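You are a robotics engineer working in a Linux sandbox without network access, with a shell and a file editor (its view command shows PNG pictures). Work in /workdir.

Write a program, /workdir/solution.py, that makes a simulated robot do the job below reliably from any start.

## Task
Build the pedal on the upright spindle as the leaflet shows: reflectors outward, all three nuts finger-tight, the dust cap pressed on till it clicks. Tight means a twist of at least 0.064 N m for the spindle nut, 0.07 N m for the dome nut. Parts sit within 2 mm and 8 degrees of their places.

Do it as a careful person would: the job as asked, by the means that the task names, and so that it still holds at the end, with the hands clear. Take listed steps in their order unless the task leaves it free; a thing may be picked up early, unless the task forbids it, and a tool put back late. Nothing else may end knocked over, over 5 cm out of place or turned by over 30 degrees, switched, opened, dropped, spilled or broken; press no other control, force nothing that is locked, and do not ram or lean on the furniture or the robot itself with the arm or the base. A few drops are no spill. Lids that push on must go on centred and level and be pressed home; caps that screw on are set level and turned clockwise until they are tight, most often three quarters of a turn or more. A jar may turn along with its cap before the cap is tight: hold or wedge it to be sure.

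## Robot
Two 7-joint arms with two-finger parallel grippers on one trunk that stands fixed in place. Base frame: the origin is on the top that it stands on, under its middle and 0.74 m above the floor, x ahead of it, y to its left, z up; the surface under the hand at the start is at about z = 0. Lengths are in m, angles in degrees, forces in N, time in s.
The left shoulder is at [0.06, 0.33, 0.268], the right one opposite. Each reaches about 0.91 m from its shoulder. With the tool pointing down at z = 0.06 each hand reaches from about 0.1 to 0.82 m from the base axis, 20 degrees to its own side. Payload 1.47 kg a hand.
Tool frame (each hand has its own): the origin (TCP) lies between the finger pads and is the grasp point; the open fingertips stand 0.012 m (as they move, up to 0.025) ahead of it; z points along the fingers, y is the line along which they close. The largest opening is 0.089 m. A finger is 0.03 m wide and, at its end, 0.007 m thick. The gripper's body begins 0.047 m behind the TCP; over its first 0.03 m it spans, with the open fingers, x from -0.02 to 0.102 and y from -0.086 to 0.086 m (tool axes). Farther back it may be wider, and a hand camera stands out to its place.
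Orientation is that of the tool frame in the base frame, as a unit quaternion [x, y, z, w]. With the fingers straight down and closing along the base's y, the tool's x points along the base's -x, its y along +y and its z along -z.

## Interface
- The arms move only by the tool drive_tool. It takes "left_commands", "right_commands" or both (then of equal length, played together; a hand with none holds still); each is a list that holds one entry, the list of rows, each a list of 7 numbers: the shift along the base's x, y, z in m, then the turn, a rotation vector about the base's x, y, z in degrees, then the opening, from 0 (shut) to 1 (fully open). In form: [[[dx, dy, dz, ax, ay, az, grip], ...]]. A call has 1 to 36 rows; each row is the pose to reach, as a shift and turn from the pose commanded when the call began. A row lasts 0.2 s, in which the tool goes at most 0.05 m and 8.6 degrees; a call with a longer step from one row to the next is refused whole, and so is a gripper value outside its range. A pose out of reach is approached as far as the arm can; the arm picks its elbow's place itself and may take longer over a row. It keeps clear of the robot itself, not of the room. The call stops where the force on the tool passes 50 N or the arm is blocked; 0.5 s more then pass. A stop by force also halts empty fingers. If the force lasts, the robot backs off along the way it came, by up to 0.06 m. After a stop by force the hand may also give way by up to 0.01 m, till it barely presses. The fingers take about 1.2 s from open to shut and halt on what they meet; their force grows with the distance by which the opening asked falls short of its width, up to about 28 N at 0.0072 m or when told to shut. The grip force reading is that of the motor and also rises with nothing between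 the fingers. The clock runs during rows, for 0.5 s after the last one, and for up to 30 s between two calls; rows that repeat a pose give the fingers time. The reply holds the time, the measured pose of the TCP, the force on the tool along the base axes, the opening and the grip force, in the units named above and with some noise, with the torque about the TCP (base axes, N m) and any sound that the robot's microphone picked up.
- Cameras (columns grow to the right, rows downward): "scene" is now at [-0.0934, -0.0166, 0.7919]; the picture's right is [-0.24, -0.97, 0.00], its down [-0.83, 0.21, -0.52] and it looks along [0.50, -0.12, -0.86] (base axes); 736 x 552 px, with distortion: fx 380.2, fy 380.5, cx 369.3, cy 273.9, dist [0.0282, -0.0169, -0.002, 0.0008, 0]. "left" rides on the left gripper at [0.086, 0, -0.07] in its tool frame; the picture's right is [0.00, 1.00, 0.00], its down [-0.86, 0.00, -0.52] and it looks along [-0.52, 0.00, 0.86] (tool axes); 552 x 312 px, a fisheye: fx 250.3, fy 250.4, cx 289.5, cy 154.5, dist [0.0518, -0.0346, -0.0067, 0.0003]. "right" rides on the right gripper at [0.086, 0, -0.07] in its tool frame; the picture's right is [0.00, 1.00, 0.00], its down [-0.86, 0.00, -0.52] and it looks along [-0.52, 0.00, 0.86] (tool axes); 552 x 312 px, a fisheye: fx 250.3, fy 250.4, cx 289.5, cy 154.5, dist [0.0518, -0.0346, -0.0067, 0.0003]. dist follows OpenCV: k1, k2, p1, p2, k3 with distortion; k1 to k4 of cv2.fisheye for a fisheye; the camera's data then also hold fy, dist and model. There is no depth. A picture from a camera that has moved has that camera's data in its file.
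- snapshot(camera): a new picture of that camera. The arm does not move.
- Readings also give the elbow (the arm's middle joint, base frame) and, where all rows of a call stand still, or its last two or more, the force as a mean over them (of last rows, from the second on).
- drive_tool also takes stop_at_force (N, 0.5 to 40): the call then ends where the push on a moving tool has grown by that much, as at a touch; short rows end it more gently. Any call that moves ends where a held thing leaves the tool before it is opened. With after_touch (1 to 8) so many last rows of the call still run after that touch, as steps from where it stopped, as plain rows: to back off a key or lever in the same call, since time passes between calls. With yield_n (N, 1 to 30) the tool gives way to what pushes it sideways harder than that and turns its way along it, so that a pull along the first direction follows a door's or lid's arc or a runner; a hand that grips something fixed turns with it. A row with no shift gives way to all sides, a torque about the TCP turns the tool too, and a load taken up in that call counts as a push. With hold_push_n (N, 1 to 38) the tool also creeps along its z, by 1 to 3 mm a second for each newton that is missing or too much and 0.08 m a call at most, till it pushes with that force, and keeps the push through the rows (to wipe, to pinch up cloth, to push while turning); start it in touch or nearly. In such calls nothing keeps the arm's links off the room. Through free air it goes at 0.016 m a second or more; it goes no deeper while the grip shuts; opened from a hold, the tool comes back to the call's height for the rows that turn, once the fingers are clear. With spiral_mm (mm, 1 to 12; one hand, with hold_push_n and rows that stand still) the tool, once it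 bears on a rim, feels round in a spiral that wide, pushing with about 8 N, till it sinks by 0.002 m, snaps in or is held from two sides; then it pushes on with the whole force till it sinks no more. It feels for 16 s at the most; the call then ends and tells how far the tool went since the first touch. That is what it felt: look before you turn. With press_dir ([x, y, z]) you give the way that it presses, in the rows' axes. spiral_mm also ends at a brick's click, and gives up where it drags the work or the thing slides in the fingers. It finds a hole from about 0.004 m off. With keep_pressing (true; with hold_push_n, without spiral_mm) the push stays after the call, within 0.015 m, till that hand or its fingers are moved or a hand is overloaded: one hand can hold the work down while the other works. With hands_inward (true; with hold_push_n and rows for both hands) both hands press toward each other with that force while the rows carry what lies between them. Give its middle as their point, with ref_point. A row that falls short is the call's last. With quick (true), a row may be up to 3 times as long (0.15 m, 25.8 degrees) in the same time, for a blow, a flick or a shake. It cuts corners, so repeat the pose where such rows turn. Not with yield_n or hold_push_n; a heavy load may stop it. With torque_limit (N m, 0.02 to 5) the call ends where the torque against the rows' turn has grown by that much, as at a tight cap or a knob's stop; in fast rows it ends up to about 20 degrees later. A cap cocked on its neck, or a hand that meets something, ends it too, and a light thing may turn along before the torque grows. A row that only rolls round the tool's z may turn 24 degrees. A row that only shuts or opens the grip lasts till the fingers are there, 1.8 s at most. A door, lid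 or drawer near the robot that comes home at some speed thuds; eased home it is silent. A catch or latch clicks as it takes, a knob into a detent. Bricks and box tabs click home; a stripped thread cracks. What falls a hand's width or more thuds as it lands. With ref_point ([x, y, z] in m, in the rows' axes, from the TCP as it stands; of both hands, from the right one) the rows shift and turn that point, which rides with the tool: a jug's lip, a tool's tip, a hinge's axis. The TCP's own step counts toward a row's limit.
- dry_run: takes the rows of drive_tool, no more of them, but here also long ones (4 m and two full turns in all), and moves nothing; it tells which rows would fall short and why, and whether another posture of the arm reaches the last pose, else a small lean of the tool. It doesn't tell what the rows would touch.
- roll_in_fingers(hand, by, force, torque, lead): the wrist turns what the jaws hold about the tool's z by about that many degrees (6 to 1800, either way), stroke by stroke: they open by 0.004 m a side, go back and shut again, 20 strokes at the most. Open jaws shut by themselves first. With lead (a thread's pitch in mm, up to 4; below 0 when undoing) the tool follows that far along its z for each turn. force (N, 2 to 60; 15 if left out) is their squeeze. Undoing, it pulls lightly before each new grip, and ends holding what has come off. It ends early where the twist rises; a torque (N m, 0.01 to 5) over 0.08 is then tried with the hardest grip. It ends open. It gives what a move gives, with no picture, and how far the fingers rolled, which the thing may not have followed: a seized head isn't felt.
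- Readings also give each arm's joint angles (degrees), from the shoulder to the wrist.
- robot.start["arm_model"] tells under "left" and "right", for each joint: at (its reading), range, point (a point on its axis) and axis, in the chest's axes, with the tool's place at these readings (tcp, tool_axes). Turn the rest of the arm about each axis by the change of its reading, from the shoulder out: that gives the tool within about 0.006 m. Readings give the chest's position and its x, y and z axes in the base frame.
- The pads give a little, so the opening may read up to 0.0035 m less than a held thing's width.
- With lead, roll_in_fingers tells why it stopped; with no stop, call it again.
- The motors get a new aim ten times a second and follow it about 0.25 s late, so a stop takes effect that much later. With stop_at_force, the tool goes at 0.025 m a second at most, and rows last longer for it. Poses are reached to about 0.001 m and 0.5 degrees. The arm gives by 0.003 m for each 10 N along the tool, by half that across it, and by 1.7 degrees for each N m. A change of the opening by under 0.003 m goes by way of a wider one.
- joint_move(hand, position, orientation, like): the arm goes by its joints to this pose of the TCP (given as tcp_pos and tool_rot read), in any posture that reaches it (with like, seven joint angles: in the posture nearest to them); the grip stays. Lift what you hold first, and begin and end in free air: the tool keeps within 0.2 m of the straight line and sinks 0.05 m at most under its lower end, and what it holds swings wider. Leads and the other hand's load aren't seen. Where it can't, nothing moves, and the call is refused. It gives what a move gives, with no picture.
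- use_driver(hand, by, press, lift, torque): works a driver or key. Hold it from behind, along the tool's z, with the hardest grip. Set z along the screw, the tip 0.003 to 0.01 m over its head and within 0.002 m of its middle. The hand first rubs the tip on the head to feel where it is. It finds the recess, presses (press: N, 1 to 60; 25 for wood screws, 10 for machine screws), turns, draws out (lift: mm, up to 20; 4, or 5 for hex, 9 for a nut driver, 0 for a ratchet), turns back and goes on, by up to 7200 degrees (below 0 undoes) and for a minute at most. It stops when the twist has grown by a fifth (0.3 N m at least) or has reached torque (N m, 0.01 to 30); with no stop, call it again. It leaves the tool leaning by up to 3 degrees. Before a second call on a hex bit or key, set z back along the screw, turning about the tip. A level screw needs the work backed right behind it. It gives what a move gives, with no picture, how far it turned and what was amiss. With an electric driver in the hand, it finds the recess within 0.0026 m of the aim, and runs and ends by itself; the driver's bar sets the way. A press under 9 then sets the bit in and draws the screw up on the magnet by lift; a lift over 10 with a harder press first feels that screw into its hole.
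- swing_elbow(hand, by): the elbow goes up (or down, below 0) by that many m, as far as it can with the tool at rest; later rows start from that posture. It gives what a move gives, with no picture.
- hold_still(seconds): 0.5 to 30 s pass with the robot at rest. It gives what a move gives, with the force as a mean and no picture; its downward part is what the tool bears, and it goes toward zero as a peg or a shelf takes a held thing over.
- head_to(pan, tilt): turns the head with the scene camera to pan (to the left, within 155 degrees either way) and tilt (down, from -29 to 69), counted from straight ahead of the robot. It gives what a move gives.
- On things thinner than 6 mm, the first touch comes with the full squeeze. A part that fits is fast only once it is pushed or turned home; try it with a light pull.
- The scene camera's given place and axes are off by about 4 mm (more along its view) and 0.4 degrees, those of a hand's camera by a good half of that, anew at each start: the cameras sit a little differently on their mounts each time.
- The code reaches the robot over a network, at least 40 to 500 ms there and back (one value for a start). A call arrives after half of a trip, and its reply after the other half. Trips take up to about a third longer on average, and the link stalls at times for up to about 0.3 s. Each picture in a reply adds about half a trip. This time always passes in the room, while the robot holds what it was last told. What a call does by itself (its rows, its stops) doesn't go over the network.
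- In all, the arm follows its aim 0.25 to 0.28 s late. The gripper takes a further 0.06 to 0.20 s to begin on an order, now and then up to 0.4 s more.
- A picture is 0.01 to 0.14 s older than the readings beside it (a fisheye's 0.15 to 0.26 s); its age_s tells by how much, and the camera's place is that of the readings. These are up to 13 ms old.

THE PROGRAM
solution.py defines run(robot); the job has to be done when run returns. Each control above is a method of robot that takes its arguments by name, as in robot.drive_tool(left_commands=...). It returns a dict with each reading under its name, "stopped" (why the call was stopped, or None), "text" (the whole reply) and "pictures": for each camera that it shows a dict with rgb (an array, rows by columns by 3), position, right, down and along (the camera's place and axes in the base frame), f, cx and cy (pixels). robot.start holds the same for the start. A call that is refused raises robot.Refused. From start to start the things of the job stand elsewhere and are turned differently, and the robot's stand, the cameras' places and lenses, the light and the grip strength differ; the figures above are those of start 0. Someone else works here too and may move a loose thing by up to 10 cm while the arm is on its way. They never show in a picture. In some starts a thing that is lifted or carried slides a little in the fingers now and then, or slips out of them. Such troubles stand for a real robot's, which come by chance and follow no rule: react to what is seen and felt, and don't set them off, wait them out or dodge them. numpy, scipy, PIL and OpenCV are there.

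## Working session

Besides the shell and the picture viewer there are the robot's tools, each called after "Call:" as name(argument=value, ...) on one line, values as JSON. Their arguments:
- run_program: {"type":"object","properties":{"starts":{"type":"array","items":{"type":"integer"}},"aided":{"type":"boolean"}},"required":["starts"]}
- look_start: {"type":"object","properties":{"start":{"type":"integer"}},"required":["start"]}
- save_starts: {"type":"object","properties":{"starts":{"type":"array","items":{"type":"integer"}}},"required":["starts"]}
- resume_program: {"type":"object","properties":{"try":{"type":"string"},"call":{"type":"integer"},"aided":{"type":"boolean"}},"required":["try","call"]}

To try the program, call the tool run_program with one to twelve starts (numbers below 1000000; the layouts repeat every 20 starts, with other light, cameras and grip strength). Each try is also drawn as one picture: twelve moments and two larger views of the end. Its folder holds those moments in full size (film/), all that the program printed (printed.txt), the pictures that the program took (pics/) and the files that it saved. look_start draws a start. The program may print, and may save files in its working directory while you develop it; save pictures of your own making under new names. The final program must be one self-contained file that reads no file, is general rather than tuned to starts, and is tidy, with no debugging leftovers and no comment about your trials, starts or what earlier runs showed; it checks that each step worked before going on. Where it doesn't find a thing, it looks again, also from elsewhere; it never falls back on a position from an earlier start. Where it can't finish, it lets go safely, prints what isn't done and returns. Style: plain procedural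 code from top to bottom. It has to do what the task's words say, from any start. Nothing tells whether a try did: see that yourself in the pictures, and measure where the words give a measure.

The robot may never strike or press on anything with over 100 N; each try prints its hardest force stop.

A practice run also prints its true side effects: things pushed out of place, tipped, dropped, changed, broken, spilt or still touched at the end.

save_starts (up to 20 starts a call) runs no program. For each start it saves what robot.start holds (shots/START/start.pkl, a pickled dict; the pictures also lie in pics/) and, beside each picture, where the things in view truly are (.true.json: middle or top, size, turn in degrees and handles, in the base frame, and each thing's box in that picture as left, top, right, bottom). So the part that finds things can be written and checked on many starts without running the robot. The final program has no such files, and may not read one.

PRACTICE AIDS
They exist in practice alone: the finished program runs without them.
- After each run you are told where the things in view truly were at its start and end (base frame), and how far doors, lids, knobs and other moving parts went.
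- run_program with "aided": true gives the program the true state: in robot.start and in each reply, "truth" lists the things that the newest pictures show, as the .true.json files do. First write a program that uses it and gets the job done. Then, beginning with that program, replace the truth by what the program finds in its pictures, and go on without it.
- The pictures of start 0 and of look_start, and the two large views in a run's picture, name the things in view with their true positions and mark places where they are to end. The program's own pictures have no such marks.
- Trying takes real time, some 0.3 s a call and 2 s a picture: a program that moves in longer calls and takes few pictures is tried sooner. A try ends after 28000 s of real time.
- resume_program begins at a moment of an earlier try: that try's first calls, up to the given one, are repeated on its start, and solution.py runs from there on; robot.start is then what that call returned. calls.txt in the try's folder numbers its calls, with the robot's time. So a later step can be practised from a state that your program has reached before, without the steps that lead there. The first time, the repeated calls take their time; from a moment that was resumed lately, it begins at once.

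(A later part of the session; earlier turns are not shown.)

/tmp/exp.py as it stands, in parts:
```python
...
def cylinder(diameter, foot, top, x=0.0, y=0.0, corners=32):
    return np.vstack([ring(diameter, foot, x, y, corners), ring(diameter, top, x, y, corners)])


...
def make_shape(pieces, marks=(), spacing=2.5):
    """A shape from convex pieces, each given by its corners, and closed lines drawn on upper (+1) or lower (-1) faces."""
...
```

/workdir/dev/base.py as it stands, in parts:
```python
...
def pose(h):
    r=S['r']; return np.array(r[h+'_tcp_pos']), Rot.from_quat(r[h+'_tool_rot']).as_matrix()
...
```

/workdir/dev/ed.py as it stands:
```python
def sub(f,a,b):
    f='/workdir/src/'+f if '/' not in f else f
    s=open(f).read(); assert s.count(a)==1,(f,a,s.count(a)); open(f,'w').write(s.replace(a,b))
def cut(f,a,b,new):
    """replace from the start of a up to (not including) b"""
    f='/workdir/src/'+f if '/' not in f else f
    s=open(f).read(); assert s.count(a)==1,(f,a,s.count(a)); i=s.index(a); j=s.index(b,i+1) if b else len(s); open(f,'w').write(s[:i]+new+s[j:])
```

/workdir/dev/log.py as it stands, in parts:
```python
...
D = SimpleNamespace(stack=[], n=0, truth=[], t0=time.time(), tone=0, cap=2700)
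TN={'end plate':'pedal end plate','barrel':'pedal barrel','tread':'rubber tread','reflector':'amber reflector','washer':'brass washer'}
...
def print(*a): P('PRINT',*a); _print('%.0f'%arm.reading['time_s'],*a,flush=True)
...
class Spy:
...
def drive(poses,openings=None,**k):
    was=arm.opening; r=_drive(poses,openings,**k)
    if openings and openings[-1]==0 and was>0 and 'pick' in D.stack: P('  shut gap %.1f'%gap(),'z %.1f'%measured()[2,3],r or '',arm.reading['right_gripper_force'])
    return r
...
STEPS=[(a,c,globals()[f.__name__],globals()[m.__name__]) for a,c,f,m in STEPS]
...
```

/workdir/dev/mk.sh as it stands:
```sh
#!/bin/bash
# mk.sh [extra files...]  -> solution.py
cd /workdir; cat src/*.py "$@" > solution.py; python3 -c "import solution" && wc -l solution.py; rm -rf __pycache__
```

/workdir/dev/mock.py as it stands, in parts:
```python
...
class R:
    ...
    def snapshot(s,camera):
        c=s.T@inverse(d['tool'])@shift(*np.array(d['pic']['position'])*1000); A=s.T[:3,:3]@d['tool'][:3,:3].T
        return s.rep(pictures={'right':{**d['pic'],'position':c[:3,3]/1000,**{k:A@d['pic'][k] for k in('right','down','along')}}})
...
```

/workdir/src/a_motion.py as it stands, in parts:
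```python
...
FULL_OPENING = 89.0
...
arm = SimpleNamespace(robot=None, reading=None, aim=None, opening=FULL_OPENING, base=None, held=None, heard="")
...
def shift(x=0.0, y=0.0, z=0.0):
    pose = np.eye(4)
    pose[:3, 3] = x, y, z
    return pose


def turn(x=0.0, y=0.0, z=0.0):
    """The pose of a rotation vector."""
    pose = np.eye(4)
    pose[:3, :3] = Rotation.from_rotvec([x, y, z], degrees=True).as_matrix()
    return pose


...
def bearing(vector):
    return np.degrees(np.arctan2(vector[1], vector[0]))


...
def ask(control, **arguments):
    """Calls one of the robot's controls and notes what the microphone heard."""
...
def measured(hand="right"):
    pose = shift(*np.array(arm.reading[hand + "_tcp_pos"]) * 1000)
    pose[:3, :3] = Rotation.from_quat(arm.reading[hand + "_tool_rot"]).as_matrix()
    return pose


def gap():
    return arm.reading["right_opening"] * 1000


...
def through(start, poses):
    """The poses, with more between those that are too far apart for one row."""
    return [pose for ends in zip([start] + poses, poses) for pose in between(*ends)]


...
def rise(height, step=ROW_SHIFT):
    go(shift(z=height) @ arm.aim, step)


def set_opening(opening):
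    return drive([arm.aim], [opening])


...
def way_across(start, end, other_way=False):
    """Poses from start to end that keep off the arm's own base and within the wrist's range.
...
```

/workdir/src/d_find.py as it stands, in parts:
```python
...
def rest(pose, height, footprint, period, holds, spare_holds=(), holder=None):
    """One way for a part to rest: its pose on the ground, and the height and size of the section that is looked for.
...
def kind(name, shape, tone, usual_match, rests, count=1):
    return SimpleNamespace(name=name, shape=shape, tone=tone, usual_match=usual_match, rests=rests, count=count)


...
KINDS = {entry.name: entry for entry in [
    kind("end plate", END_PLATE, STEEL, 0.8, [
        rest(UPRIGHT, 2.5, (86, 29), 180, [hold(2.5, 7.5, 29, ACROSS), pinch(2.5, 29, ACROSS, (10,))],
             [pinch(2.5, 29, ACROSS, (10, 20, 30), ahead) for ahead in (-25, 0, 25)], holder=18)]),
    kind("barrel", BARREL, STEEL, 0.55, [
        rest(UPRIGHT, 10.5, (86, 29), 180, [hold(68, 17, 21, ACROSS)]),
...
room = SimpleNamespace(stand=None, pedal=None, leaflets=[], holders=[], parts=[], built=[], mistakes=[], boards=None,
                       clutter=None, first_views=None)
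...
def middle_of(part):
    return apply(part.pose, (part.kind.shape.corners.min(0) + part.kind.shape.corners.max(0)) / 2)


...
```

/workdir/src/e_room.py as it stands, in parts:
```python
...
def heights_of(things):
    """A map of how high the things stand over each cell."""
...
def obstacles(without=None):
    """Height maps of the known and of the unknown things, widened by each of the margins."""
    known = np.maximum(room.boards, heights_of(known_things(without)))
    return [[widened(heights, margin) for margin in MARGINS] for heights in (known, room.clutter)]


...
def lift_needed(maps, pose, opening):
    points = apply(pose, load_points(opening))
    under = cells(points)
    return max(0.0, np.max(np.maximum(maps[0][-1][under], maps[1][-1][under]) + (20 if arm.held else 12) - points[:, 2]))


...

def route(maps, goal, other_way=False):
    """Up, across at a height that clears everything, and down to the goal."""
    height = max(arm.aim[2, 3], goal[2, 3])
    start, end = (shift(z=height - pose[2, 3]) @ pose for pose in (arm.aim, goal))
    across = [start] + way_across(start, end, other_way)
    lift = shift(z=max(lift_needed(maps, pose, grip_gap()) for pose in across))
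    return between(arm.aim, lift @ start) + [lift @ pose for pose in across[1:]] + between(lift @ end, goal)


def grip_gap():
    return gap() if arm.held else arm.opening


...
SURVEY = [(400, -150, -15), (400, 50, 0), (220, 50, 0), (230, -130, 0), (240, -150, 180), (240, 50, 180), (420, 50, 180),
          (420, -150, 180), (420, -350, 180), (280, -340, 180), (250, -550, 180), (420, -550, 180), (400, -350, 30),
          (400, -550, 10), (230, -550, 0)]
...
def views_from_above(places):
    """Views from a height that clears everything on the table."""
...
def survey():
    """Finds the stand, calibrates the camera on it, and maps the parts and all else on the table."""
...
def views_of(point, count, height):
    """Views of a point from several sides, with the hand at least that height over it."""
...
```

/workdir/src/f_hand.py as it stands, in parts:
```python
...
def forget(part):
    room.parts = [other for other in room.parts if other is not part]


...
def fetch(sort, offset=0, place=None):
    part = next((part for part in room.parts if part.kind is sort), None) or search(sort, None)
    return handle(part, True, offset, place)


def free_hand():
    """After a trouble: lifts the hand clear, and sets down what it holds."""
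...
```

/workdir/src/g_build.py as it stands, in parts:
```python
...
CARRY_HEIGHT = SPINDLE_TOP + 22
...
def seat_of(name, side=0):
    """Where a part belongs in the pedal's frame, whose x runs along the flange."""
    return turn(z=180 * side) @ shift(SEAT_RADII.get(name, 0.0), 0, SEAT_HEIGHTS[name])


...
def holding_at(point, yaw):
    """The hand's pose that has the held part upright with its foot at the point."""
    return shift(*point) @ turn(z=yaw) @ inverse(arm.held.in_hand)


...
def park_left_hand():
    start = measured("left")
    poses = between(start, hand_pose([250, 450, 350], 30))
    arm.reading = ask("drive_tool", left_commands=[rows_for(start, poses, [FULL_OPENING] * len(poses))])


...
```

```bash
cd /workdir; python3 - <<'EOF'
exec(open('/workdir/dev/ed.py').read())
cut('e_room.py','def route(','def grip_gap(','''def route(maps, goal, other_way=False):
    """Up, across at a height that clears everything, and down to the goal; a load rises only as its way asks."""
    height = (min if arm.held else max)(arm.aim[2, 3], goal[2, 3])
    start, end = (shift(z=height - pose[2, 3]) @ pose for pose in (arm.aim, goal))
    across = [start] + way_across(start, end, other_way)
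    needs = [lift_needed(maps, pose, grip_gap()) for pose in across]
    lifts = np.maximum.accumulate(ndimage.maximum_filter1d(needs, 5 if arm.held else 2 * len(needs)))
    return through(arm.aim, [shift(z=lift) @ pose for lift, pose in zip(lifts, across)] + [goal])


''')
EOF
cat > dev/drops.py <<'EOF'

# ======================================================== DEV: drop statistics
def all_truth():
    T=ask('snapshot',camera='scene')['truth']+ask('snapshot',camera='right')['truth']
    return T
class Spy2(Spy):
    def __getattr__(s,n):
        if n=='snapshot':
            def f(**k):
                r=s.r.snapshot(**k)
                if r.get('truth'): D.truth=r['truth']
                if k['camera']=='right': D.pic=r['pictures']['right']
                return r
            return f
        return Spy.__getattr__(s,n)
def run(robot):
    robot=Spy2(robot); rng=np.random.default_rng()
    arm.robot, arm.reading, arm.held = robot, robot.start, None
    arm.aim, arm.opening = measured(), FULL_OPENING
    arm.base = np.array(robot.start["arm_model"]["right"]["point"][0]) * 1000
    park_left_hand(); survey(); room.pedal=room.stand@turn(z=90)
    fallen=[]; out=[]
    for name,side,*_ in STEPS:
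      try:
        if not any(p.kind.name==name for p in room.parts): continue
        part=fetch(KINDS[name]); origin=middle_of(part)
        seat=room.pedal@seat_of(name,side)
        poses=[holding_at([*seat[:2,3],CARRY_HEIGHT],y) for y in (range(0,360,15) if not part.rest.period else bearing(seat[:3,0])+np.array([0,180]))]
        goal=min(poses,key=wrist_cost)
        low=rng.random()<0.5
        maps=obstacles(); way=route(maps,goal)
        if not low:
            start=shift(z=goal[2,3]-arm.aim[2,3])@arm.aim
            way=through(arm.aim,[start]+way_across(start,goal))
        k=int(rng.integers(1,len(way)+1)); g=gap(); arm.held=None
        foot=(way[min(k,len(way)-1)]@part.in_hand)[:3,3]
        way=(way+[way[-1]]*3)[:k+3]
        drive(way,[arm.opening]*(k-1)+[g+14]*(len(way)-k+1))
        set_opening(FULL_OPENING); rise(max(1,260-arm.aim[2,3]))
        T=[t for t in all_truth() if t['name']==TN.get(name,name)]
        known=[middle_of(p) for p in room.parts if p.kind.name==name]+[c for n,c in fallen if n==name]
        T=[t for t in T if all(np.linalg.norm(np.array(t['centre'])*1000-c)>6 for c in known)]
        if not T:
            print('DROP',name,'low' if low else 'high','from',foot,'NOT SEEN'); continue
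        t=T[0]; c=np.array(t['centre'])*1000; fallen.append((name,c))
        blob=shift(*c[:2])
        size=np.ptp(part.kind.shape.corners,axis=0).max()
        room.clutter=np.maximum(room.clutter,heights_of([(make_shape([cylinder(size,0,min(2*c[2],c[2]+size/2),corners=8)]),blob)]))
        n=D.n; views_of(np.array([*c[:2],min(2*c[2],c[2]+size/2)]),3,60)
        print('DROP',name,'low' if low else 'high','from',foot,'to',c,'dist %.0f'%np.linalg.norm((c-foot)[:2]),'yaw',t['yaw'],'tilt',t['tilt'],'views',n)
      except Trouble as e:
        print('TROUBLE',name,e); free_hand()
        for p in [p for p in room.parts if p.kind.name==name][:1]: forget(p)
    print('final views',D.n); set_opening(FULL_OPENING); views_from_above(SURVEY)
    print('END real %d cpu %d'%(time.time()-D.t0,time.process_time()))
EOF
dev/mk.sh dev/log.py; python3 dev/mock.py | tail -3; dev/mk.sh dev/log.py dev/drops.py
```

```text
2214 solution.py
971 The pedal is built.
973 END real 42 cpu 42
973 calls 973
2269 solution.py
```

Call:
run_program(starts=[3,9,12,19], aided=true)

```text
start 3: the program ran to its end; ended at 1061 s after 897 calls; force stops 0; side effects: none; picture: runs/030_start3/film.png
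truly, at the start (base frame, m): large bearing middle [0.308, -0.002, 0.025], turned -91.0 degrees; pedal barrel middle [0.286, -0.145, 0.043], turned 6.0 degrees; small bearing middle [0.307, -0.07, 0.025], turned -91.0 degrees; brass washer middle [0.368, -0.004, 0.023], turned -91.0 degrees; pedal end plate middle [0.347, -0.322, 0.019], turned -105.0 degrees; rubber tread middle [0.464, -0.168, 0.031], turned 4.0 degrees; amber reflector middle [0.39, -0.367, 0.041], turned -15.0 degrees; rubber tread middle [0.177, -0.11, 0.031], turned 180.0 degrees; amber reflector middle [0.407, -0.305, 0.041], turned -15.0 degrees; spindle nut middle [0.367, -0.072, 0.025], turned -91.0 degrees; dust cap middle [0.088, -0.081, 0.01], turned -144.0 degrees; dome nut middle [0.435, -0.131, 0.007], turned 126.0 degrees; dome nut middle [0.393, -0.397, 0.017], turned -141.0 degrees; spoke guard middle [0.451, 0.11, 0.077], turned -90.0 degrees; shiny twenty-eight-tooth sprocket middle [0.403, 0.11, 0.065], turned -90.0 degrees; shiny sixteen-tooth sprocket middle [0.354, 0.11, 0.041], turned -90.0 degrees
truly, at the end (base frame, m): large bearing middle [0.308, -0.002, 0.025], turned -91.0 degrees; pedal barrel middle [0.286, -0.125, 0.042], turned 12.0 degrees; small bearing middle [0.325, -0.062, 0.018], turned 104.0 degrees; brass washer middle [0.348, -0.151, 0.007], turned -18.0 degrees; pedal end plate middle [0.259, -0.081, 0.008], turned 44.0 degrees; rubber tread middle [0.399, -0.177, 0.015], turned 153.0 degrees; amber reflector middle [0.36, -0.226, 0.014], turned -90.0 degrees; rubber tread middle [0.061, -0.242, 0.012], turned 16.0 degrees; amber reflector middle [0.387, -0.325, 0.012], turned -132.0 degrees; spindle nut middle [0.396, -0.059, 0.013], turned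 14.0 degrees; dust cap middle [0.443, -0.06, 0.022], turned 62.0 degrees; dome nut middle [0.302, -0.158, 0.006], turned 162.0 degrees; dome nut middle [0.436, -0.197, 0.006], turned 144.0 degrees; white seal middle [0.184, -0.555, 0.019], turned -90.0 degrees; ribbed board middle [0.148, -0.555, 0.009], turned -90.0 degrees; red reflector middle [0.1, -0.585, 0.022], turned -90.0 degrees
186 DROP large bearing high from [308.1  -0.9 118. ] to [308.  -2.  25.] dist 1 yaw -91.0 tilt 0 views 26
235 DROP barrel high from [ 286.9 -145.9  112.7] to [ 286. -125.   42.] dist 21 yaw 12.0 tilt 0 views 34
333 DROP small bearing low from [ 333.5 -123.6  150. ] to [325. -62.  18.] dist 62 yaw 104.0 tilt 90 views 48
391 DROP washer high from [ 348.1 -180.2  153. ] to [ 348. -151.    7.] dist 29 yaw -18.0 tilt 180 views 56
437 DROP spindle nut high from [ 364.8 -100.8  153. ] to [396. -59.  13.] dist 52 yaw 14.0 tilt 180 views 64
487 DROP tread low from [ 358.  -151.2  150. ] to [ 399. -177.   15.] dist 48 yaw 153.0 tilt 90 views 72
546 DROP tread high from [ 323.1 -182.3  153. ] to [  61. -242.   12.] dist 269 yaw 16.0 tilt 90 views 80
596 DROP reflector low from [ 395.6 -318.9   91. ] to [ 365. -225.   14.] dist 99 yaw -90.0 tilt 114 views 88
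642 DROP reflector low from [ 391.  -278.8   48. ] to [ 387. -325.   12.] dist 46 yaw 173.0 tilt 90 views 96
738 DROP end plate low from [273.3 -90.  104.1] to [259. -81.   8.] dist 17 yaw 44.0 tilt 170 views 110
805 DROP dome nut high from [ 355.8 -149.   153. ] to [ 302. -158.    6.] dist 55 yaw 162.0 tilt 90 views 121
857 DROP dome nut low from [ 360.8 -233.   146.9] to [ 436. -197.    6.] dist 83 yaw 144.0 tilt 90 views 129
987 DROP dust cap high from [ 333.5 -123.6  153. ] to [443. -60.  22.] dist 127 yaw 62.0 tilt 90 views 146
987 final views 149
1060 END real 1035 cpu 103

start 9: the program ran to its end; ended at 1513 s after 1061 calls; force stops 0; side effects: none; picture: runs/030_start9/film.png
truly, at the start (base frame, m): large bearing middle [0.194, -0.222, 0.025], turned -86.0 degrees; pedal barrel middle [0.147, -0.467, 0.042], turned -56.0 degrees; small bearing middle [0.199, -0.29, 0.025], turned -86.0 degrees; brass washer middle [0.254, -0.218, 0.023], turned -86.0 degrees; pedal end plate middle [0.326, -0.535, 0.019], turned -90.0 degrees; rubber tread middle [0.272, -0.634, 0.031], turned 12.0 degrees; amber reflector middle [0.38, -0.567, 0.041], turned 0.0 degrees; rubber tread middle [0.159, -0.588, 0.031], turned 168.0 degrees; amber reflector middle [0.38, -0.503, 0.041], turned 0.0 degrees; spindle nut middle [0.258, -0.286, 0.025], turned -86.0 degrees; dust cap middle [0.283, -0.375, 0.01], turned -54.0 degrees; dome nut middle [0.428, -0.556, 0.017], turned 59.0 degrees; dome nut middle [0.281, -0.581, 0.017], turned -146.0 degrees; spoke guard middle [0.451, -0.09, 0.077], turned -90.0 degrees; shiny twenty-eight-tooth sprocket middle [0.403, -0.09, 0.065], turned -90.0 degrees; sprocket spacer middle [0.449, 0.032, 0.027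], turned -90.0 degrees
truly, at the end (base frame, m): large bearing middle [0.213, -0.251, 0.013], turned 175.0 degrees; pedal barrel middle [0.251, -0.441, 0.043], turned -71.0 degrees; small bearing middle [0.276, -0.322, 0.003], turned 108.0 degrees; brass washer middle [0.261, -0.345, 0.001], turned 27.0 degrees; pedal end plate middle [0.331, -0.535, 0.019], turned -90.0 degrees; rubber tread middle [0.268, -0.329, 0.018], turned -86.0 degrees; amber reflector middle [0.422, -0.5, 0.012], turned 0.0 degrees; rubber tread middle [0.35, -0.451, 0.012], turned 90.0 degrees; amber reflector middle [0.412, -0.502, 0.019], turned 171.0 degrees; spindle nut middle [0.348, -0.38, 0.134], turned 179.0 degrees; dust cap middle [0.299, -0.343, 0.01], turned -49.0 degrees; dome nut middle [0.379, -0.392, 0.013], turned -29.0 degrees; dome nut middle [0.35, -0.423, 0.013], turned -104.0 degrees; peg board middle [0.358, -0.535, 0.012], turned -90.0 degrees; white seal middle [0.184, -0.755, 0.019], turned -90.0 degrees; circuit board middle [0.1, -0.721, 0.023], turned -90.0 degrees
214 DROP large bearing high from [ 194.3 -222.   153. ] to [ 213. -251.   13.] dist 34 yaw 175.0 tilt 180 views 26
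271 DROP barrel low from [ 263.9 -449.2  142.1] to [ 250. -441.   43.] dist 16 yaw -71.0 tilt 5 views 34
334 DROP small bearing low from [ 347.8 -379.8  154.2] to [ 320. -359.   14.] dist 35 yaw 164.0 tilt 90 views 42
374 DROP washer high from [ 347.8 -379.8  153. ] NOT SEEN
414 DROP spindle nut low from [ 347.8 -379.8  153. ] NOT SEEN
456 DROP tread low from [ 320.  -446.8  150. ] NOT SEEN
519 DROP tread high from [ 347.8 -408.8  153. ] to [ 268. -329.   18.] dist 113 yaw -86.0 tilt 96 views 65
574 DROP reflector high from [ 384.7 -524.9  153. ] to [ 422. -500.   12.] dist 45 yaw -180.0 tilt 90 views 73
630 DROP reflector high from [ 381.1 -502.5  153. ] to [ 412. -502.   19.] dist 31 yaw 171.0 tilt 105 views 81
685 DROP end plate high from [ 326.2 -535.5  153. ] to [ 331. -535.   19.] dist 5 yaw -90.0 tilt 0 views 89
743 DROP dome nut low from [ 368.8 -377.5  150. ] to [ 379. -392.   13.] dist 18 yaw -29.0 tilt 0 views 97
804 DROP dome nut low from [ 344.9 -434.2  146.2] to [ 350. -423.   13.] dist 12 yaw -104.0 tilt 0 views 105
1424 TROUBLE dust cap a dust cap was not found
1431 final views 202
1512 END real 1361 cpu 220

start 12: the program ran to its end; ended at 1139 s after 1041 calls; force stops 0; side effects: none; picture: runs/030_start12/film.png
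truly, at the start (base frame, m): large bearing middle [0.286, 0.009, 0.025], turned -90.0 degrees; pedal barrel middle [0.158, -0.063, 0.042], turned 132.0 degrees; small bearing middle [0.286, -0.059, 0.025], turned -90.0 degrees; brass washer middle [0.346, 0.009, 0.023], turned -90.0 degrees; pedal end plate middle [0.342, -0.34, 0.019], turned -90.0 degrees; rubber tread middle [0.177, -0.261, 0.031], turned 90.0 degrees; amber reflector middle [0.396, -0.372, 0.041], turned 0.0 degrees; rubber tread middle [0.287, -0.448, 0.031], turned -154.0 degrees; amber reflector middle [0.396, -0.308, 0.041], turned 0.0 degrees; spindle nut middle [0.346, -0.059, 0.025], turned -90.0 degrees; dust cap middle [0.195, -0.14, 0.01], turned 86.0 degrees; dome nut middle [0.194, -0.207, 0.007], turned 44.0 degrees; dome nut middle [0.25, -0.19, 0.007], turned -24.0 degrees; spoke guard middle [0.451, 0.11, 0.077], turned -90.0 degrees; shiny twenty-eight-tooth sprocket middle [0.403, 0.11, 0.065], turned -90.0 degrees; leaflet middle [0.447, -0.71, 0.133], turned -90.0 degrees
truly, at the end (base frame, m): large bearing middle [0.301, -0.013, 0.013], turned -100.0 degrees; pedal barrel middle [0.251, -0.144, 0.042], turned 114.0 degrees; small bearing middle [0.286, -0.059, 0.025], turned -90.0 degrees; brass washer middle [0.357, -0.126, 0.001], turned -62.0 degrees; pedal end plate middle [0.234, -0.252, 0.001], turned -161.0 degrees; rubber tread middle [0.29, -0.478, 0.031], turned 60.0 degrees; amber reflector middle [0.413, -0.208, 0.008], turned 69.0 degrees; rubber tread middle [0.297, -0.175, 0.012], turned -7.0 degrees; amber reflector middle [0.478, -0.239, 0.002], turned 12.0 degrees; spindle nut middle [0.331, -0.041, 0.013], turned 161.0 degrees; dust cap middle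 [0.361, -0.045, 0.02], turned 131.0 degrees; dome nut middle [0.16, -0.038, 0.007], turned -170.0 degrees; dome nut middle [0.25, -0.19, 0.007], turned -24.0 degrees; white seal middle [0.184, -0.555, 0.019], turned -90.0 degrees; ribbed board middle [0.148, -0.555, 0.009], turned -90.0 degrees; red reflector middle [0.1, -0.585, 0.022], turned -90.0 degrees
188 DROP large bearing high from [320.9 -53.4 153. ] to [301. -13.  13.] dist 45 yaw -100.0 tilt 0 views 26
233 DROP barrel low from [ 261.  -101.9  103.5] to [ 256. -143.   42.] dist 41 yaw 116.0 tilt 0 views 34
280 DROP small bearing high from [306.6 -87.9 153. ] to [286. -59.  25.] dist 36 yaw -90.0 tilt 0 views 42
336 DROP washer low from [ 348.2 -179.9  153. ] to [ 357. -126.    1.] dist 55 yaw -62.0 tilt 0 views 50
379 DROP spindle nut low from [348.1 -69.5  55.4] to [331. -41.  13.] dist 33 yaw 161.0 tilt 180 views 58
432 DROP tread high from [ 348.3 -150.9  153. ] to [ 297. -175.   12.] dist 57 yaw -7.0 tilt 90 views 66
526 DROP tread low from [ 310.2 -450.2   40.6] to [ 290. -478.   31.] dist 34 yaw 60.0 tilt 0 views 80
574 DROP reflector low from [ 367.4 -177.5  150. ] to [ 413. -208.    8.] dist 55 yaw 69.0 tilt 90 views 88
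622 DROP reflector high from [ 395.9 -307.8  153. ] to [ 478. -239.    2.] dist 107 yaw 12.0 tilt 90 views 96
673 DROP end plate high from [ 348.2 -179.9  153. ] to [ 234. -252.    1.] dist 135 yaw -161.0 tilt 180 views 104
806 DROP dome nut low from [184.5 -46.4  55.2] to [171. -44.   7.] dist 14 yaw -150.0 tilt 0 views 124
916 DROP dome nut low from [230.5 -73.2 104. ] to [160. -38.   7.] dist 79 yaw -170.0 tilt 0 views 146
954 Trying again: a finger met something beside the dust cap.
1068 DROP dust cap high from [322. -95. 153.] to [361. -45.  20.] dist 63 yaw 131.0 tilt 180 views 173
1068 final views 176
1139 END real 1096 cpu 106

start 19: the program ran to its end; ended at 1165 s after 876 calls; force stops 0; side effects: none; picture: runs/030_start19/film.png
truly, at the start (base frame, m): large bearing middle [0.286, -0.041, 0.025], turned -90.0 degrees; pedal barrel middle [0.495, -0.071, 0.042], turned 92.0 degrees; small bearing middle [0.286, -0.109, 0.025], turned -90.0 degrees; brass washer middle [0.346, -0.041, 0.023], turned -90.0 degrees; pedal end plate middle [0.316, -0.422, 0.019], turned -93.0 degrees; rubber tread middle [0.226, -0.225, 0.031], turned 5.0 degrees; amber reflector middle [0.369, -0.457, 0.041], turned -3.0 degrees; rubber tread middle [0.253, -0.321, 0.031], turned 59.0 degrees; amber reflector middle [0.372, -0.393, 0.041], turned -3.0 degrees; spindle nut middle [0.346, -0.109, 0.025], turned -90.0 degrees; dust cap middle [0.181, -0.362, 0.01], turned -6.0 degrees; dome nut middle [0.237, -0.281, 0.007], turned 77.0 degrees; dome nut middle [0.411, -0.379, 0.017], turned 33.0 degrees; shiny twenty-eight-tooth sprocket middle [0.403, 0.06, 0.065], turned -90.0 degrees; shiny twenty-tooth sprocket middle [0.306, 0.06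, 0.049], turned -90.0 degrees; spoke guard middle [0.451, 0.06, 0.077], turned -90.0 degrees
truly, at the end (base frame, m): large bearing middle [0.349, -0.161, 0.003], turned -119.0 degrees; pedal barrel middle [0.492, -0.072, 0.042], turned 92.0 degrees; small bearing middle [0.342, -0.193, 0.009], turned 106.0 degrees; pedal end plate middle [0.354, -0.305, 0.001], turned 3.0 degrees; rubber tread middle [0.354, -0.348, 0.018], turned 65.0 degrees; amber reflector middle [0.395, -0.386, 0.012], turned 172.0 degrees; rubber tread middle [0.28, -0.306, 0.012], turned -164.0 degrees; amber reflector middle [0.417, -0.393, 0.014], turned 165.0 degrees; spindle nut middle [0.376, -0.096, 0.013], turned -13.0 degrees; dust cap middle [0.313, -0.159, 0.01], turned 59.0 degrees; dome nut middle [0.298, -0.197, 0.007], turned 17.0 degrees; dome nut middle [0.499, -0.372, 0.006], turned -26.0 degrees; white seal middle [0.184, -0.605, 0.019], turned -90.0 degrees; circuit board middle [0.1, -0.571, 0.023], turned -90.0 degrees; ribbed board middle [0.148, -0.605, 0.009], turned -90.0 degrees; red reflector middle [0.1, -0.635, 0.022], turned -90.0 degrees
215 DROP large bearing high from [ 346.7 -198.7  153. ] to [ 349. -161.    3.] dist 38 yaw -119.0 tilt 0 views 26
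273 DROP barrel high from [495.1 -71.7 153. ] to [492. -72.  42.] dist 3 yaw 92.0 tilt 0 views 34
327 DROP small bearing low from [ 348.3 -230.1  153. ] to [ 342. -193.    9.] dist 38 yaw 106.0 tilt 180 views 42
385 DROP washer low from [ 348.3 -230.1  153. ] to [ 348. -229.  129.] dist 1 yaw -129.0 tilt 41 views 50
440 DROP spindle nut high from [ 345.4 -109.   117.8] to [376. -96.  13.] dist 33 yaw -13.0 tilt 180 views 58
497 DROP tread high from [ 291. -208.  153.] to [ 351. -349.   19.] dist 153 yaw 60.0 tilt 97 views 66
554 DROP tread low from [ 348.3 -259.1  153. ] to [ 280. -306.   12.] dist 83 yaw -160.0 tilt 90 views 74
611 DROP reflector low from [ 384.4 -390.2   91. ] to [ 396. -386.   12.] dist 12 yaw -70.0 tilt 90 views 82
666 DROP reflector high from [ 373.7 -391.7  153. ] to [ 415. -394.   14.] dist 41 yaw 164.0 tilt 94 views 90
732 DROP end plate high from [ 352.9 -283.6  153. ] to [ 354. -305.    1.] dist 21 yaw 3.0 tilt 0 views 98
761 Trying again: a finger met something beside the dome nut.
819 DROP dome nut high from [ 396. -296.  153.] to [ 499. -372.    6.] dist 128 yaw -26.0 tilt 90 views 110
926 DROP dome nut low from [ 312.1 -212.   156.5] to [ 298. -197.    7.] dist 21 yaw 17.0 tilt 0 views 124
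1085 DROP dust cap high from [ 312.8 -165.6  153. ] to [ 313. -159.   10.] dist 7 yaw 59.0 tilt 0 views 141
1085 final views 144
1165 END real 1051 cpu 90
```

```bash
cd /workdir; ls; ls src dev runs 2>/dev/null | head -150; wc -l src/*.py
```

```text
bak
data
dev
log.txt
pics
runs
shots
solution.py
src
start0
dev:
ba.py
base.py
cal0.npy
cam.py
crop.py
drops.py
e1.py
e10.py
e11.py
e12.py
e2.py
e3.py
e4.py
e5.py
e6.py
e7.py
e8.py
e9.py
ed.py
fit.py
inject.py
last.sh
lib.py
log.py
m_parts.py
m_stand.py
mk.sh
mock.py
mont.py
pv.py
s1.py
show.sh
stand0.json
standrough.py
sum.py
t1.py
t10.py
t11.py
t12.py
t13.py
t14.py
t15.py
t16.py
t17.py
t18.py
t19.py
t2.py
t20.py
t21.py
t22.py
t23.py
t24.py
t25.py
t3.py
t30.py
t31.py
t32.py
t33.py
t34.py
t35.py
t36.py
t37.py
t38.py
t39.py
t4.py
t40.py
t41.py
t42.py
t43.py
t44.py
t45.py
t46.py
t47.py
t48.py
t5.py
t6.py
t7.py
t8.py
t9.py
x1.py

runs:
002_start0
003_start0
004_start0
005_start0
006_start0
007_start0
008_start0
009_start0
010_start0
011_start0
012_start0
013_start0
014_start0
014_start9
015_start0
015_start1
015_start10
015_start11
015_start2
015_start3
015_start4
015_start5
015_start6
015_start7
015_start8
015_start9
016_start12
016_start13
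016_start14
016_start15
016_start16
016_start17
016_start18
016_start19
017_start0
017_start4
018_start0
018_start1
018_start4
018_start9
019_start0
019_start1
020_start0
020_start1
020_start4
021_start0
021_start1
021_start4
021_start6
022_start2
022_start3
022_start7
022_start9
023_start15
023_start16
023_start2
023_start8
024_start2
025_start10
025_start15
025_start2
025_start8
026_start0
026_start2
026_start4
026_start8
027_start0
  254 src/a_motion.py
  154 src/b_camera.py
  202 src/c_shapes.py
  413 src/d_find.py
  282 src/e_room.py
  307 src/f_hand.py
  505 src/g_build.py
 2117 total
```

```bash
cd /workdir; cat src/a_motion.py src/b_camera.py
```

```text
"""Builds the block pedal on its spindle with the right hand and that hand's camera.

Lengths are in mm and angles in degrees; they are converted where the robot is called.
A pose is a 4 x 4 matrix in the base frame.
"""
from functools import lru_cache
from itertools import islice, product
from types import SimpleNamespace

import cv2
import numpy as np
from scipy import ndimage
from scipy.spatial import ConvexHull
from scipy.spatial.transform import Rotation

FULL_OPENING = 89.0
ROW_SHIFT, ROW_TURN, ROW_ROLL, MAX_ROWS = 45.0, 8.3, 22.0, 36
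UP = np.array([0.0, 0.0, 1.0])

FELL_SHORT = "the hand fell short"

# aim and opening are what the hand was last told; held is the part that it carries.
arm = SimpleNamespace(robot=None, reading=None, aim=None, opening=FULL_OPENING, base=None, held=None, heard="")


class Trouble(Exception):
    """A step did not work."""


class Dropped(Trouble):
    """The held part has left the fingers."""


class Missing(Trouble):
    """A thing is nowhere to be seen."""


# ---------------------------------------------------------------- poses

def shift(x=0.0, y=0.0, z=0.0):
    pose = np.eye(4)
    pose[:3, 3] = x, y, z
    return pose


def turn(x=0.0, y=0.0, z=0.0):
    """The pose of a rotation vector."""
    pose = np.eye(4)
    pose[:3, :3] = Rotation.from_rotvec([x, y, z], degrees=True).as_matrix()
    return pose


def apply(pose, points):
    return np.asarray(points, float) @ pose[:3, :3].T + pose[:3, 3]


def inverse(pose):
    return np.linalg.inv(pose)


def wrap(angle, period=360.0):
    return (angle + period / 2) % period - period / 2


def bearing(vector):
    return np.degrees(np.arctan2(vector[1], vector[0]))


def heading(angle):
    return np.array([np.cos(np.radians(angle)), np.sin(np.radians(angle)), 0.0])


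def turn_between(start, end):
    return Rotation.from_matrix(end[:3, :3] @ start[:3, :3].T).as_rotvec(degrees=True)


def hand_pose(point, yaw, lean=0.0):
    """Fingers down with the camera looking along yaw; a lean points the fingers against that way."""
    return shift(*point) @ turn(z=yaw) @ turn(y=180 + lean)


def hand_yaw(pose):
    return bearing(pose[:3, 1]) - 90


def hand_lean(pose):
    return np.degrees(np.arctan2(-pose[:3, 2] @ heading(hand_yaw(pose)), -pose[2, 2]))


def about(point, move):
    """The move made about a point instead of the origin."""
    return shift(*point) @ move @ shift(*-np.asarray(point, float))


# ---------------------------------------------------------------- moving the hand

def ask(control, **arguments):
    """Calls one of the robot's controls and notes what the microphone heard."""
    try:
        reply = getattr(arm.robot, control)(**arguments)
    except arm.robot.Refused as why:
        raise Trouble(f"the robot refused a call ({why})") from why
    arm.heard += reply.get("heard") or ""
    return reply


def measured(hand="right"):
    pose = shift(*np.array(arm.reading[hand + "_tcp_pos"]) * 1000)
    pose[:3, :3] = Rotation.from_quat(arm.reading[hand + "_tool_rot"]).as_matrix()
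    return pose


def gap():
    return arm.reading["right_opening"] * 1000


def between(start, end, step=ROW_SHIFT, angle=ROW_TURN):
    """Poses along the straight way from start to end."""
    way, spin = end[:3, 3] - start[:3, 3], turn_between(start, end)
    count = int(max(1, np.ceil(np.linalg.norm(way) / step), np.ceil(np.linalg.norm(spin) / angle)))
    poses = []
    for part in np.arange(1, count + 1) / count:
        pose = turn(*spin * part) @ start
        pose[:3, 3] = start[:3, 3] + way * part
        poses.append(pose)
    return poses


def through(start, poses):
    """The poses, with more between those that are too far apart for one row."""
    return [pose for ends in zip([start] + poses, poses) for pose in between(*ends)]


def rows_for(start, poses, openings):
    return [[*map(float, (pose[:3, 3] - start[:3, 3]) / 1000), *map(float, turn_between(start, pose)),
             float(np.clip(opening / FULL_OPENING, 0, 1))] for pose, opening in zip(poses, openings)]


def check_grip():
    part = arm.held
    if part and (gap() < max(part.gap - 2.5, 0.4 * part.gap, part.grip.opening + 0.8)
                 or "left the tool" in (arm.reading["stopped"] or "")):
        arm.held = None
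        raise Dropped(f"the {part.kind.name} slipped out of the fingers")


def nearest_on(path, pose):
    """The pose, moved onto the nearest point of a path of poses."""
    points = np.array([step[:3, 3] for step in path])
    ways = np.diff(points, axis=0)
    parts = (((pose[:3, 3] - points[:-1]) * ways).sum(1) / ((ways ** 2).sum(1) + 1e-9)).clip(0, 1)
    misses = points[:-1] + ways * parts[:, None] - pose[:3, 3]
    miss = min(misses, key=np.linalg.norm)
    return shift(*miss) @ pose if np.linalg.norm(miss) < 2.5 else pose


def drive(poses, openings=None, **options):
    """Plays the poses, one a row; returns why it stopped, or None."""
    openings = [arm.opening] * len(poses) if openings is None else openings
    first = 0
    while first < len(poses):
        last = first + 1
        while (last < min(len(poses), first + MAX_ROWS)
               and np.linalg.norm(turn_between(arm.aim, poses[last])) < 170):
            last += 1
        path = [arm.aim] + poses[first:last]
        rows = rows_for(arm.aim, path[1:], openings[first:last])
        arm.reading = ask("drive_tool", right_commands=[rows], **options)
        arm.aim, arm.opening, first = path[-1], openings[last - 1], last
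        now, stop = measured(), arm.reading["stopped"]
        miss = now[:3, 3] - arm.aim[:3, 3]
        if "hold_push_n" in options:
            arm.aim = shift(z=miss[2]) @ arm.aim if not stop else now
        elif stop:
            arm.aim = nearest_on(path, now)
        elif np.linalg.norm(miss) > 6 or np.linalg.norm(turn_between(now, arm.aim)) > 3:
            arm.aim, stop = now, FELL_SHORT
        elif not options and np.linalg.norm((path[-1] - path[0])[:3, 3]) > 5:
            # The joints move in small steps, so a small miss tells only a little about where the aim truly is.
            trust = np.where(np.abs(miss) > 1.8, 0.8, 0.2)
            arm.aim = shift(*trust * miss) @ turn(*0.3 * turn_between(arm.aim, now)) @ arm.aim
        check_grip()
        if stop:
            return stop
    return None


def go(pose, step=ROW_SHIFT, **options):
    """Straight to the pose, through what should be free air."""
    stop = drive(between(arm.aim, pose, step), **options)
    if stop:
        raise Trouble(stop)


def rise(height, step=ROW_SHIFT):
    go(shift(z=height) @ arm.aim, step)


def set_opening(opening):
    return drive([arm.aim], [opening])


def settle(goal, point, tolerance):
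    """Goes to the goal and nudges the aim until a point of the tool frame is truly over or under its place there."""
    go(goal, 20)
    for _ in range(12):
        miss = (apply(goal, point) - apply(measured(), point)) * [1, 1, 0]
        if np.linalg.norm(miss) < tolerance:
            break
        go(shift(*0.7 * miss) @ arm.aim)


def feel_down(depth, force=4.0, step=4.0):
    """Lowers the hand by at most that depth; tells whether it touched something."""
    return drive(between(arm.aim, shift(z=-depth) @ arm.aim, step), stop_at_force=force) is not None


def press(force, rows):
    """Pushes down with that force, as far as it goes."""
    drive([arm.aim] * rows, hold_push_n=force, press_dir=[0, 0, -1])


def ease_off(height):
    """Rises after a push, which leaves the aim deeper than the hand."""
    drive(between(arm.aim, shift(z=height) @ arm.aim, 10))


def wrist_roll_at(pose):
    """The last joint's reading to be expected there, within half a turn of its middle."""
    now = measured()
    swing = wrap(bearing(pose[:3, 3] - arm.base) - bearing(now[:3, 3] - arm.base))
    return wrap(arm.reading["right_joint angles"][6] + swing - hand_yaw(pose) + hand_yaw(now))


def way_across(start, end, other_way=False):
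    """Poses from start to end that keep off the arm's own base and within the wrist's range.

    Near the ends of that range, the wrist may get there by turning the other way round.
    """
    ends = [pose[:3, 3] - arm.base for pose in (start, end)]
    swing = wrap(bearing(ends[1]) - bearing(ends[0]))
    roll = wrist_roll_at(end)
    spin = swing - roll + wrist_roll_at(start) + other_way * np.copysign(360, roll)
    leans = hand_lean(start), hand_lean(end)
    radii = [np.hypot(*point[:2]) for point in ends]
    length = np.linalg.norm([np.radians(swing) * max(radii), radii[1] - radii[0], ends[1][2] - ends[0][2]])
    count = int(max(1, np.ceil(length / 40), np.ceil(np.hypot(spin, leans[1] - leans[0]) / 8)))
    poses = []
    for part in np.arange(1, count) / count:
        point = heading(bearing(ends[0]) + swing * part) * (radii[0] + (radii[1] - radii[0]) * part)
        point[2] = ends[0][2] + (ends[1][2] - ends[0][2]) * part
        poses.append(hand_pose(arm.base + point, hand_yaw(start) + spin * part,
                               leans[0] + (leans[1] - leans[0]) * part))
    return through(start, poses + [end])


# ---------------------------------------------------------------- the hand's shape

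def tip_length(opening):
    """How far the fingertips stand ahead of the TCP."""
    return 25.0 - (opening - 18.0) ** 2 / 390


def hand_boxes(opening):
    """Boxes (x range, y range, z range) round the fingers, knuckles, body, camera and wrist, in the tool frame."""
    half, tip = opening / 2, tip_length(opening)
    boxes = []
    for side in (-1, 1):
        boxes += [((-16, 16), (side * half, side * (half + 7)), (tip - 40, tip)),
                  ((-8, 8), (side * half, side * (half + 14)), (tip - 40, tip - 13)),
                  ((-18, 18), (side * half, side * (half + 26)), (tip - 52, tip - 34)),
                  ((-18, 18), (side * half, side * (half * 0.65 + 58)), (-60, tip - 52))]
    return boxes + [((-21, 38), (-52, 52), (-77, -47)), ((-38, 38), (-52, 52), (-150, -77)),
                    ((38, 102), (-22, 22), (-110, -55)), ((-62, -38), (-30, 30), (-130, -85)),
                    ((-55, 55), (-55, 55), (-300, -150))]


def box_points(box, step):
    """Points on a box's faces."""
    axes = [np.linspace(low, high, int(abs(high - low) / step) + 2) for low, high in box]
    points = np.stack(np.meshgrid(*axes), -1).reshape(-1, 3)
    return points[np.isclose(points[..., None], box).any((1, 2))]


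@lru_cache
def hand_points(opening):
    """Points all over the hand; those behind the fingers stand out a little, to be safe."""
    boxes = hand_boxes(opening)
    fingers = [box_points(box, 4) for box in boxes if box[2][1] > -5]
    return np.vstack(fingers + [box_points(box, 8) + 4 * UP for box in boxes if box[2][1] <= -5])


# ---------------------------------------------------------------- the hand's camera

# mount and offset correct the camera's given place, in its own frame and in the base frame.
camera = SimpleNamespace(mount=np.eye(4), offset=np.zeros(3), table_colour=None)


def make_view(picture, tool, opening):
    """A picture with its camera's place as given, and the pose and opening of the hand that took it."""
    pose = shift(*np.array(picture["position"]) * 1000 - camera.offset)
    axes = np.array([picture["right"], picture["down"], picture["along"]]).T
    pose[:3, :3] = Rotation.from_matrix(axes).as_matrix()
    rgb = picture["rgb"].astype(np.float32)
    view = SimpleNamespace(rgb=rgb, pose=pose, tool=tool, opening=opening, dist=picture["dist"],
                           focal=np.array([picture["f"], picture["fy"]]),
                           centre=np.array([picture["cx"], picture["cy"]]))
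    develop(view)
    return view


def develop(view):
    view.open_sight = open_sight(view)
    view.colour = colour_against_table(view)
    view.light = light_and_tint(view)
    view.grain = edge_directions(view)


def look():
    """A view from where the hand is, once it has come to rest."""
    drive([arm.aim])
    return make_view(ask("snapshot", camera="right")["pictures"]["right"], measured(), gap())


def eye(view):
    return (view.pose @ camera.mount)[:3, 3]


def project(view, points):
    """Where points of the base frame appear in the fisheye picture."""
    pose = view.pose @ camera.mount
    local = (points - pose[:3, 3]) @ pose[:3, :3]
    off_axis = np.maximum(np.hypot(local[..., 0], local[..., 1]), 1e-9)
    angle = np.minimum(np.arctan2(off_axis, local[..., 2]), 1.3)
    k, square = view.dist, angle * angle
    radius = angle * (1 + square * (k[0] + square * (k[1] + square * (k[2] + square * k[3]))))
    return local[..., :2] * (radius / off_axis)[..., None] * view.focal + view.centre


def sample(image, pixels, method=cv2.INTER_LINEAR):
    """The image's values at an array of pixels of any shape; zero outside of it."""
    count = pixels.size // 2
    padded = np.zeros((count // 256 + 1, 256, 2), np.float32)
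    padded.reshape(-1, 2)[:count] = pixels.reshape(-1, 2)
    values = cv2.remap(image, padded, None, method).reshape(-1, *image.shape[2:])
    return values[:count].reshape(*pixels.shape[:-1], *image.shape[2:])


def open_sight(view):
    """1 for the pixels that show the room, 0 for the lens's rim and the fingers."""
    mask = np.zeros(view.rgb.shape[:2], np.uint8)
    cv2.circle(mask, tuple(map(int, view.centre)), int(view.focal[0] * 1.06), 1, -1)
    mask[:2] = mask[-2:] = mask[:, :2] = mask[:, -2:] = 0
    fingers = np.zeros_like(mask)
    for box in hand_boxes(view.opening)[:8]:
        outline = cv2.convexHull(np.round(project(view, apply(view.tool, box_points(box, 12)))).astype(np.int32))
        cv2.fillConvexPoly(fingers, outline, 1)
    margin = 3 if camera.mount[:3, 3].any() else 17
    return (mask * (1 - cv2.dilate(fingers, np.ones((margin, margin), np.uint8)))).astype(np.float32)


def colour_against_table(view):
    """Lightness, warmth and greenness of each pixel, as logarithms that are zero on the bare table."""
    red, green, blue = np.log(cv2.GaussianBlur(view.rgb, (0, 0), 0.6) + 4).transpose(2, 0, 1)
    colour = np.stack([green, red - blue, green - (red + blue) / 2], -1)
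    lit = colour[(view.open_sight > 0) & (green > 4.3)]
    if camera.table_colour is None:
        return colour
    table = lit[np.abs(lit[:, 1] - camera.table_colour[1]) < 0.05]
    lightness = np.median(table[:, 0]) if len(table) > 5000 else camera.table_colour[0]
    return colour - np.float32([lightness, *camera.table_colour[1:]])


def learn_table_colour(views):
    """The commonest colour at table height is the table's."""
    spots = plane((100, -600), (450, 100), 5, 0)
    seen = np.vstack([sample(view.colour, project(view, spots))[sample(view.open_sight, project(view, spots)) > 0.99]
                      for view in views])
    counts, edges = np.histogram(seen[:, 1], np.arange(-0.5, 1.5, 0.02))
    commonest = edges[np.argmax(ndimage.gaussian_filter1d(counts, 1))] + 0.01
    camera.table_colour = np.median(seen[np.abs(seen[:, 1] - commonest) < 0.05], axis=0)
    for view in views:
        develop(view)


def light_and_tint(view):
    """Linear brightness, and two tints that are zero on the table whether it is lit or shaded."""
    red, green, blue = ((view.rgb / 150) ** 2.2).transpose(2, 0, 1)
    warmth = 0.25 if camera.table_colour is None else camera.table_colour[1]
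    red, blue = red * np.exp(-1.1 * warmth), blue * np.exp(1.1 * warmth)
    channels = [(red + 2 * green + blue) / 4, 1.3 * (red - blue), green - (red + blue) / 2]
    return cv2.GaussianBlur(np.stack(channels, -1).astype(np.float32), (0, 0), 0.5)


def edge_directions(view):
    """The direction of the edge at each pixel as a doubled angle, of length 1 on a clear edge."""
    smooth = cv2.GaussianBlur(view.light, (0, 0), 0.6)
    gain = 68 / (smooth[..., :1] + 0.02) ** 0.55
    across, down = (cv2.Sobel(smooth, cv2.CV_32F, *order) / 8 * gain for order in ((1, 0), (0, 1)))
    doubled = np.stack([(across ** 2 - down ** 2).sum(-1), (2 * across * down).sum(-1)], -1)
    strength = (across ** 2 + down ** 2).sum(-1, keepdims=True)
    rivals = cv2.GaussianBlur(strength, (0, 0), 1.5)[..., None]
    return 1.5 * doubled / (strength + rivals + 12) * view.open_sight[..., None]


def plane(low, high, step, z):
    xs, ys = np.arange(low[0], high[0], step), np.arange(low[1], high[1], step)
    return np.stack(np.broadcast_arrays(xs[:, None], ys[None, :], float(z)), -1)
```

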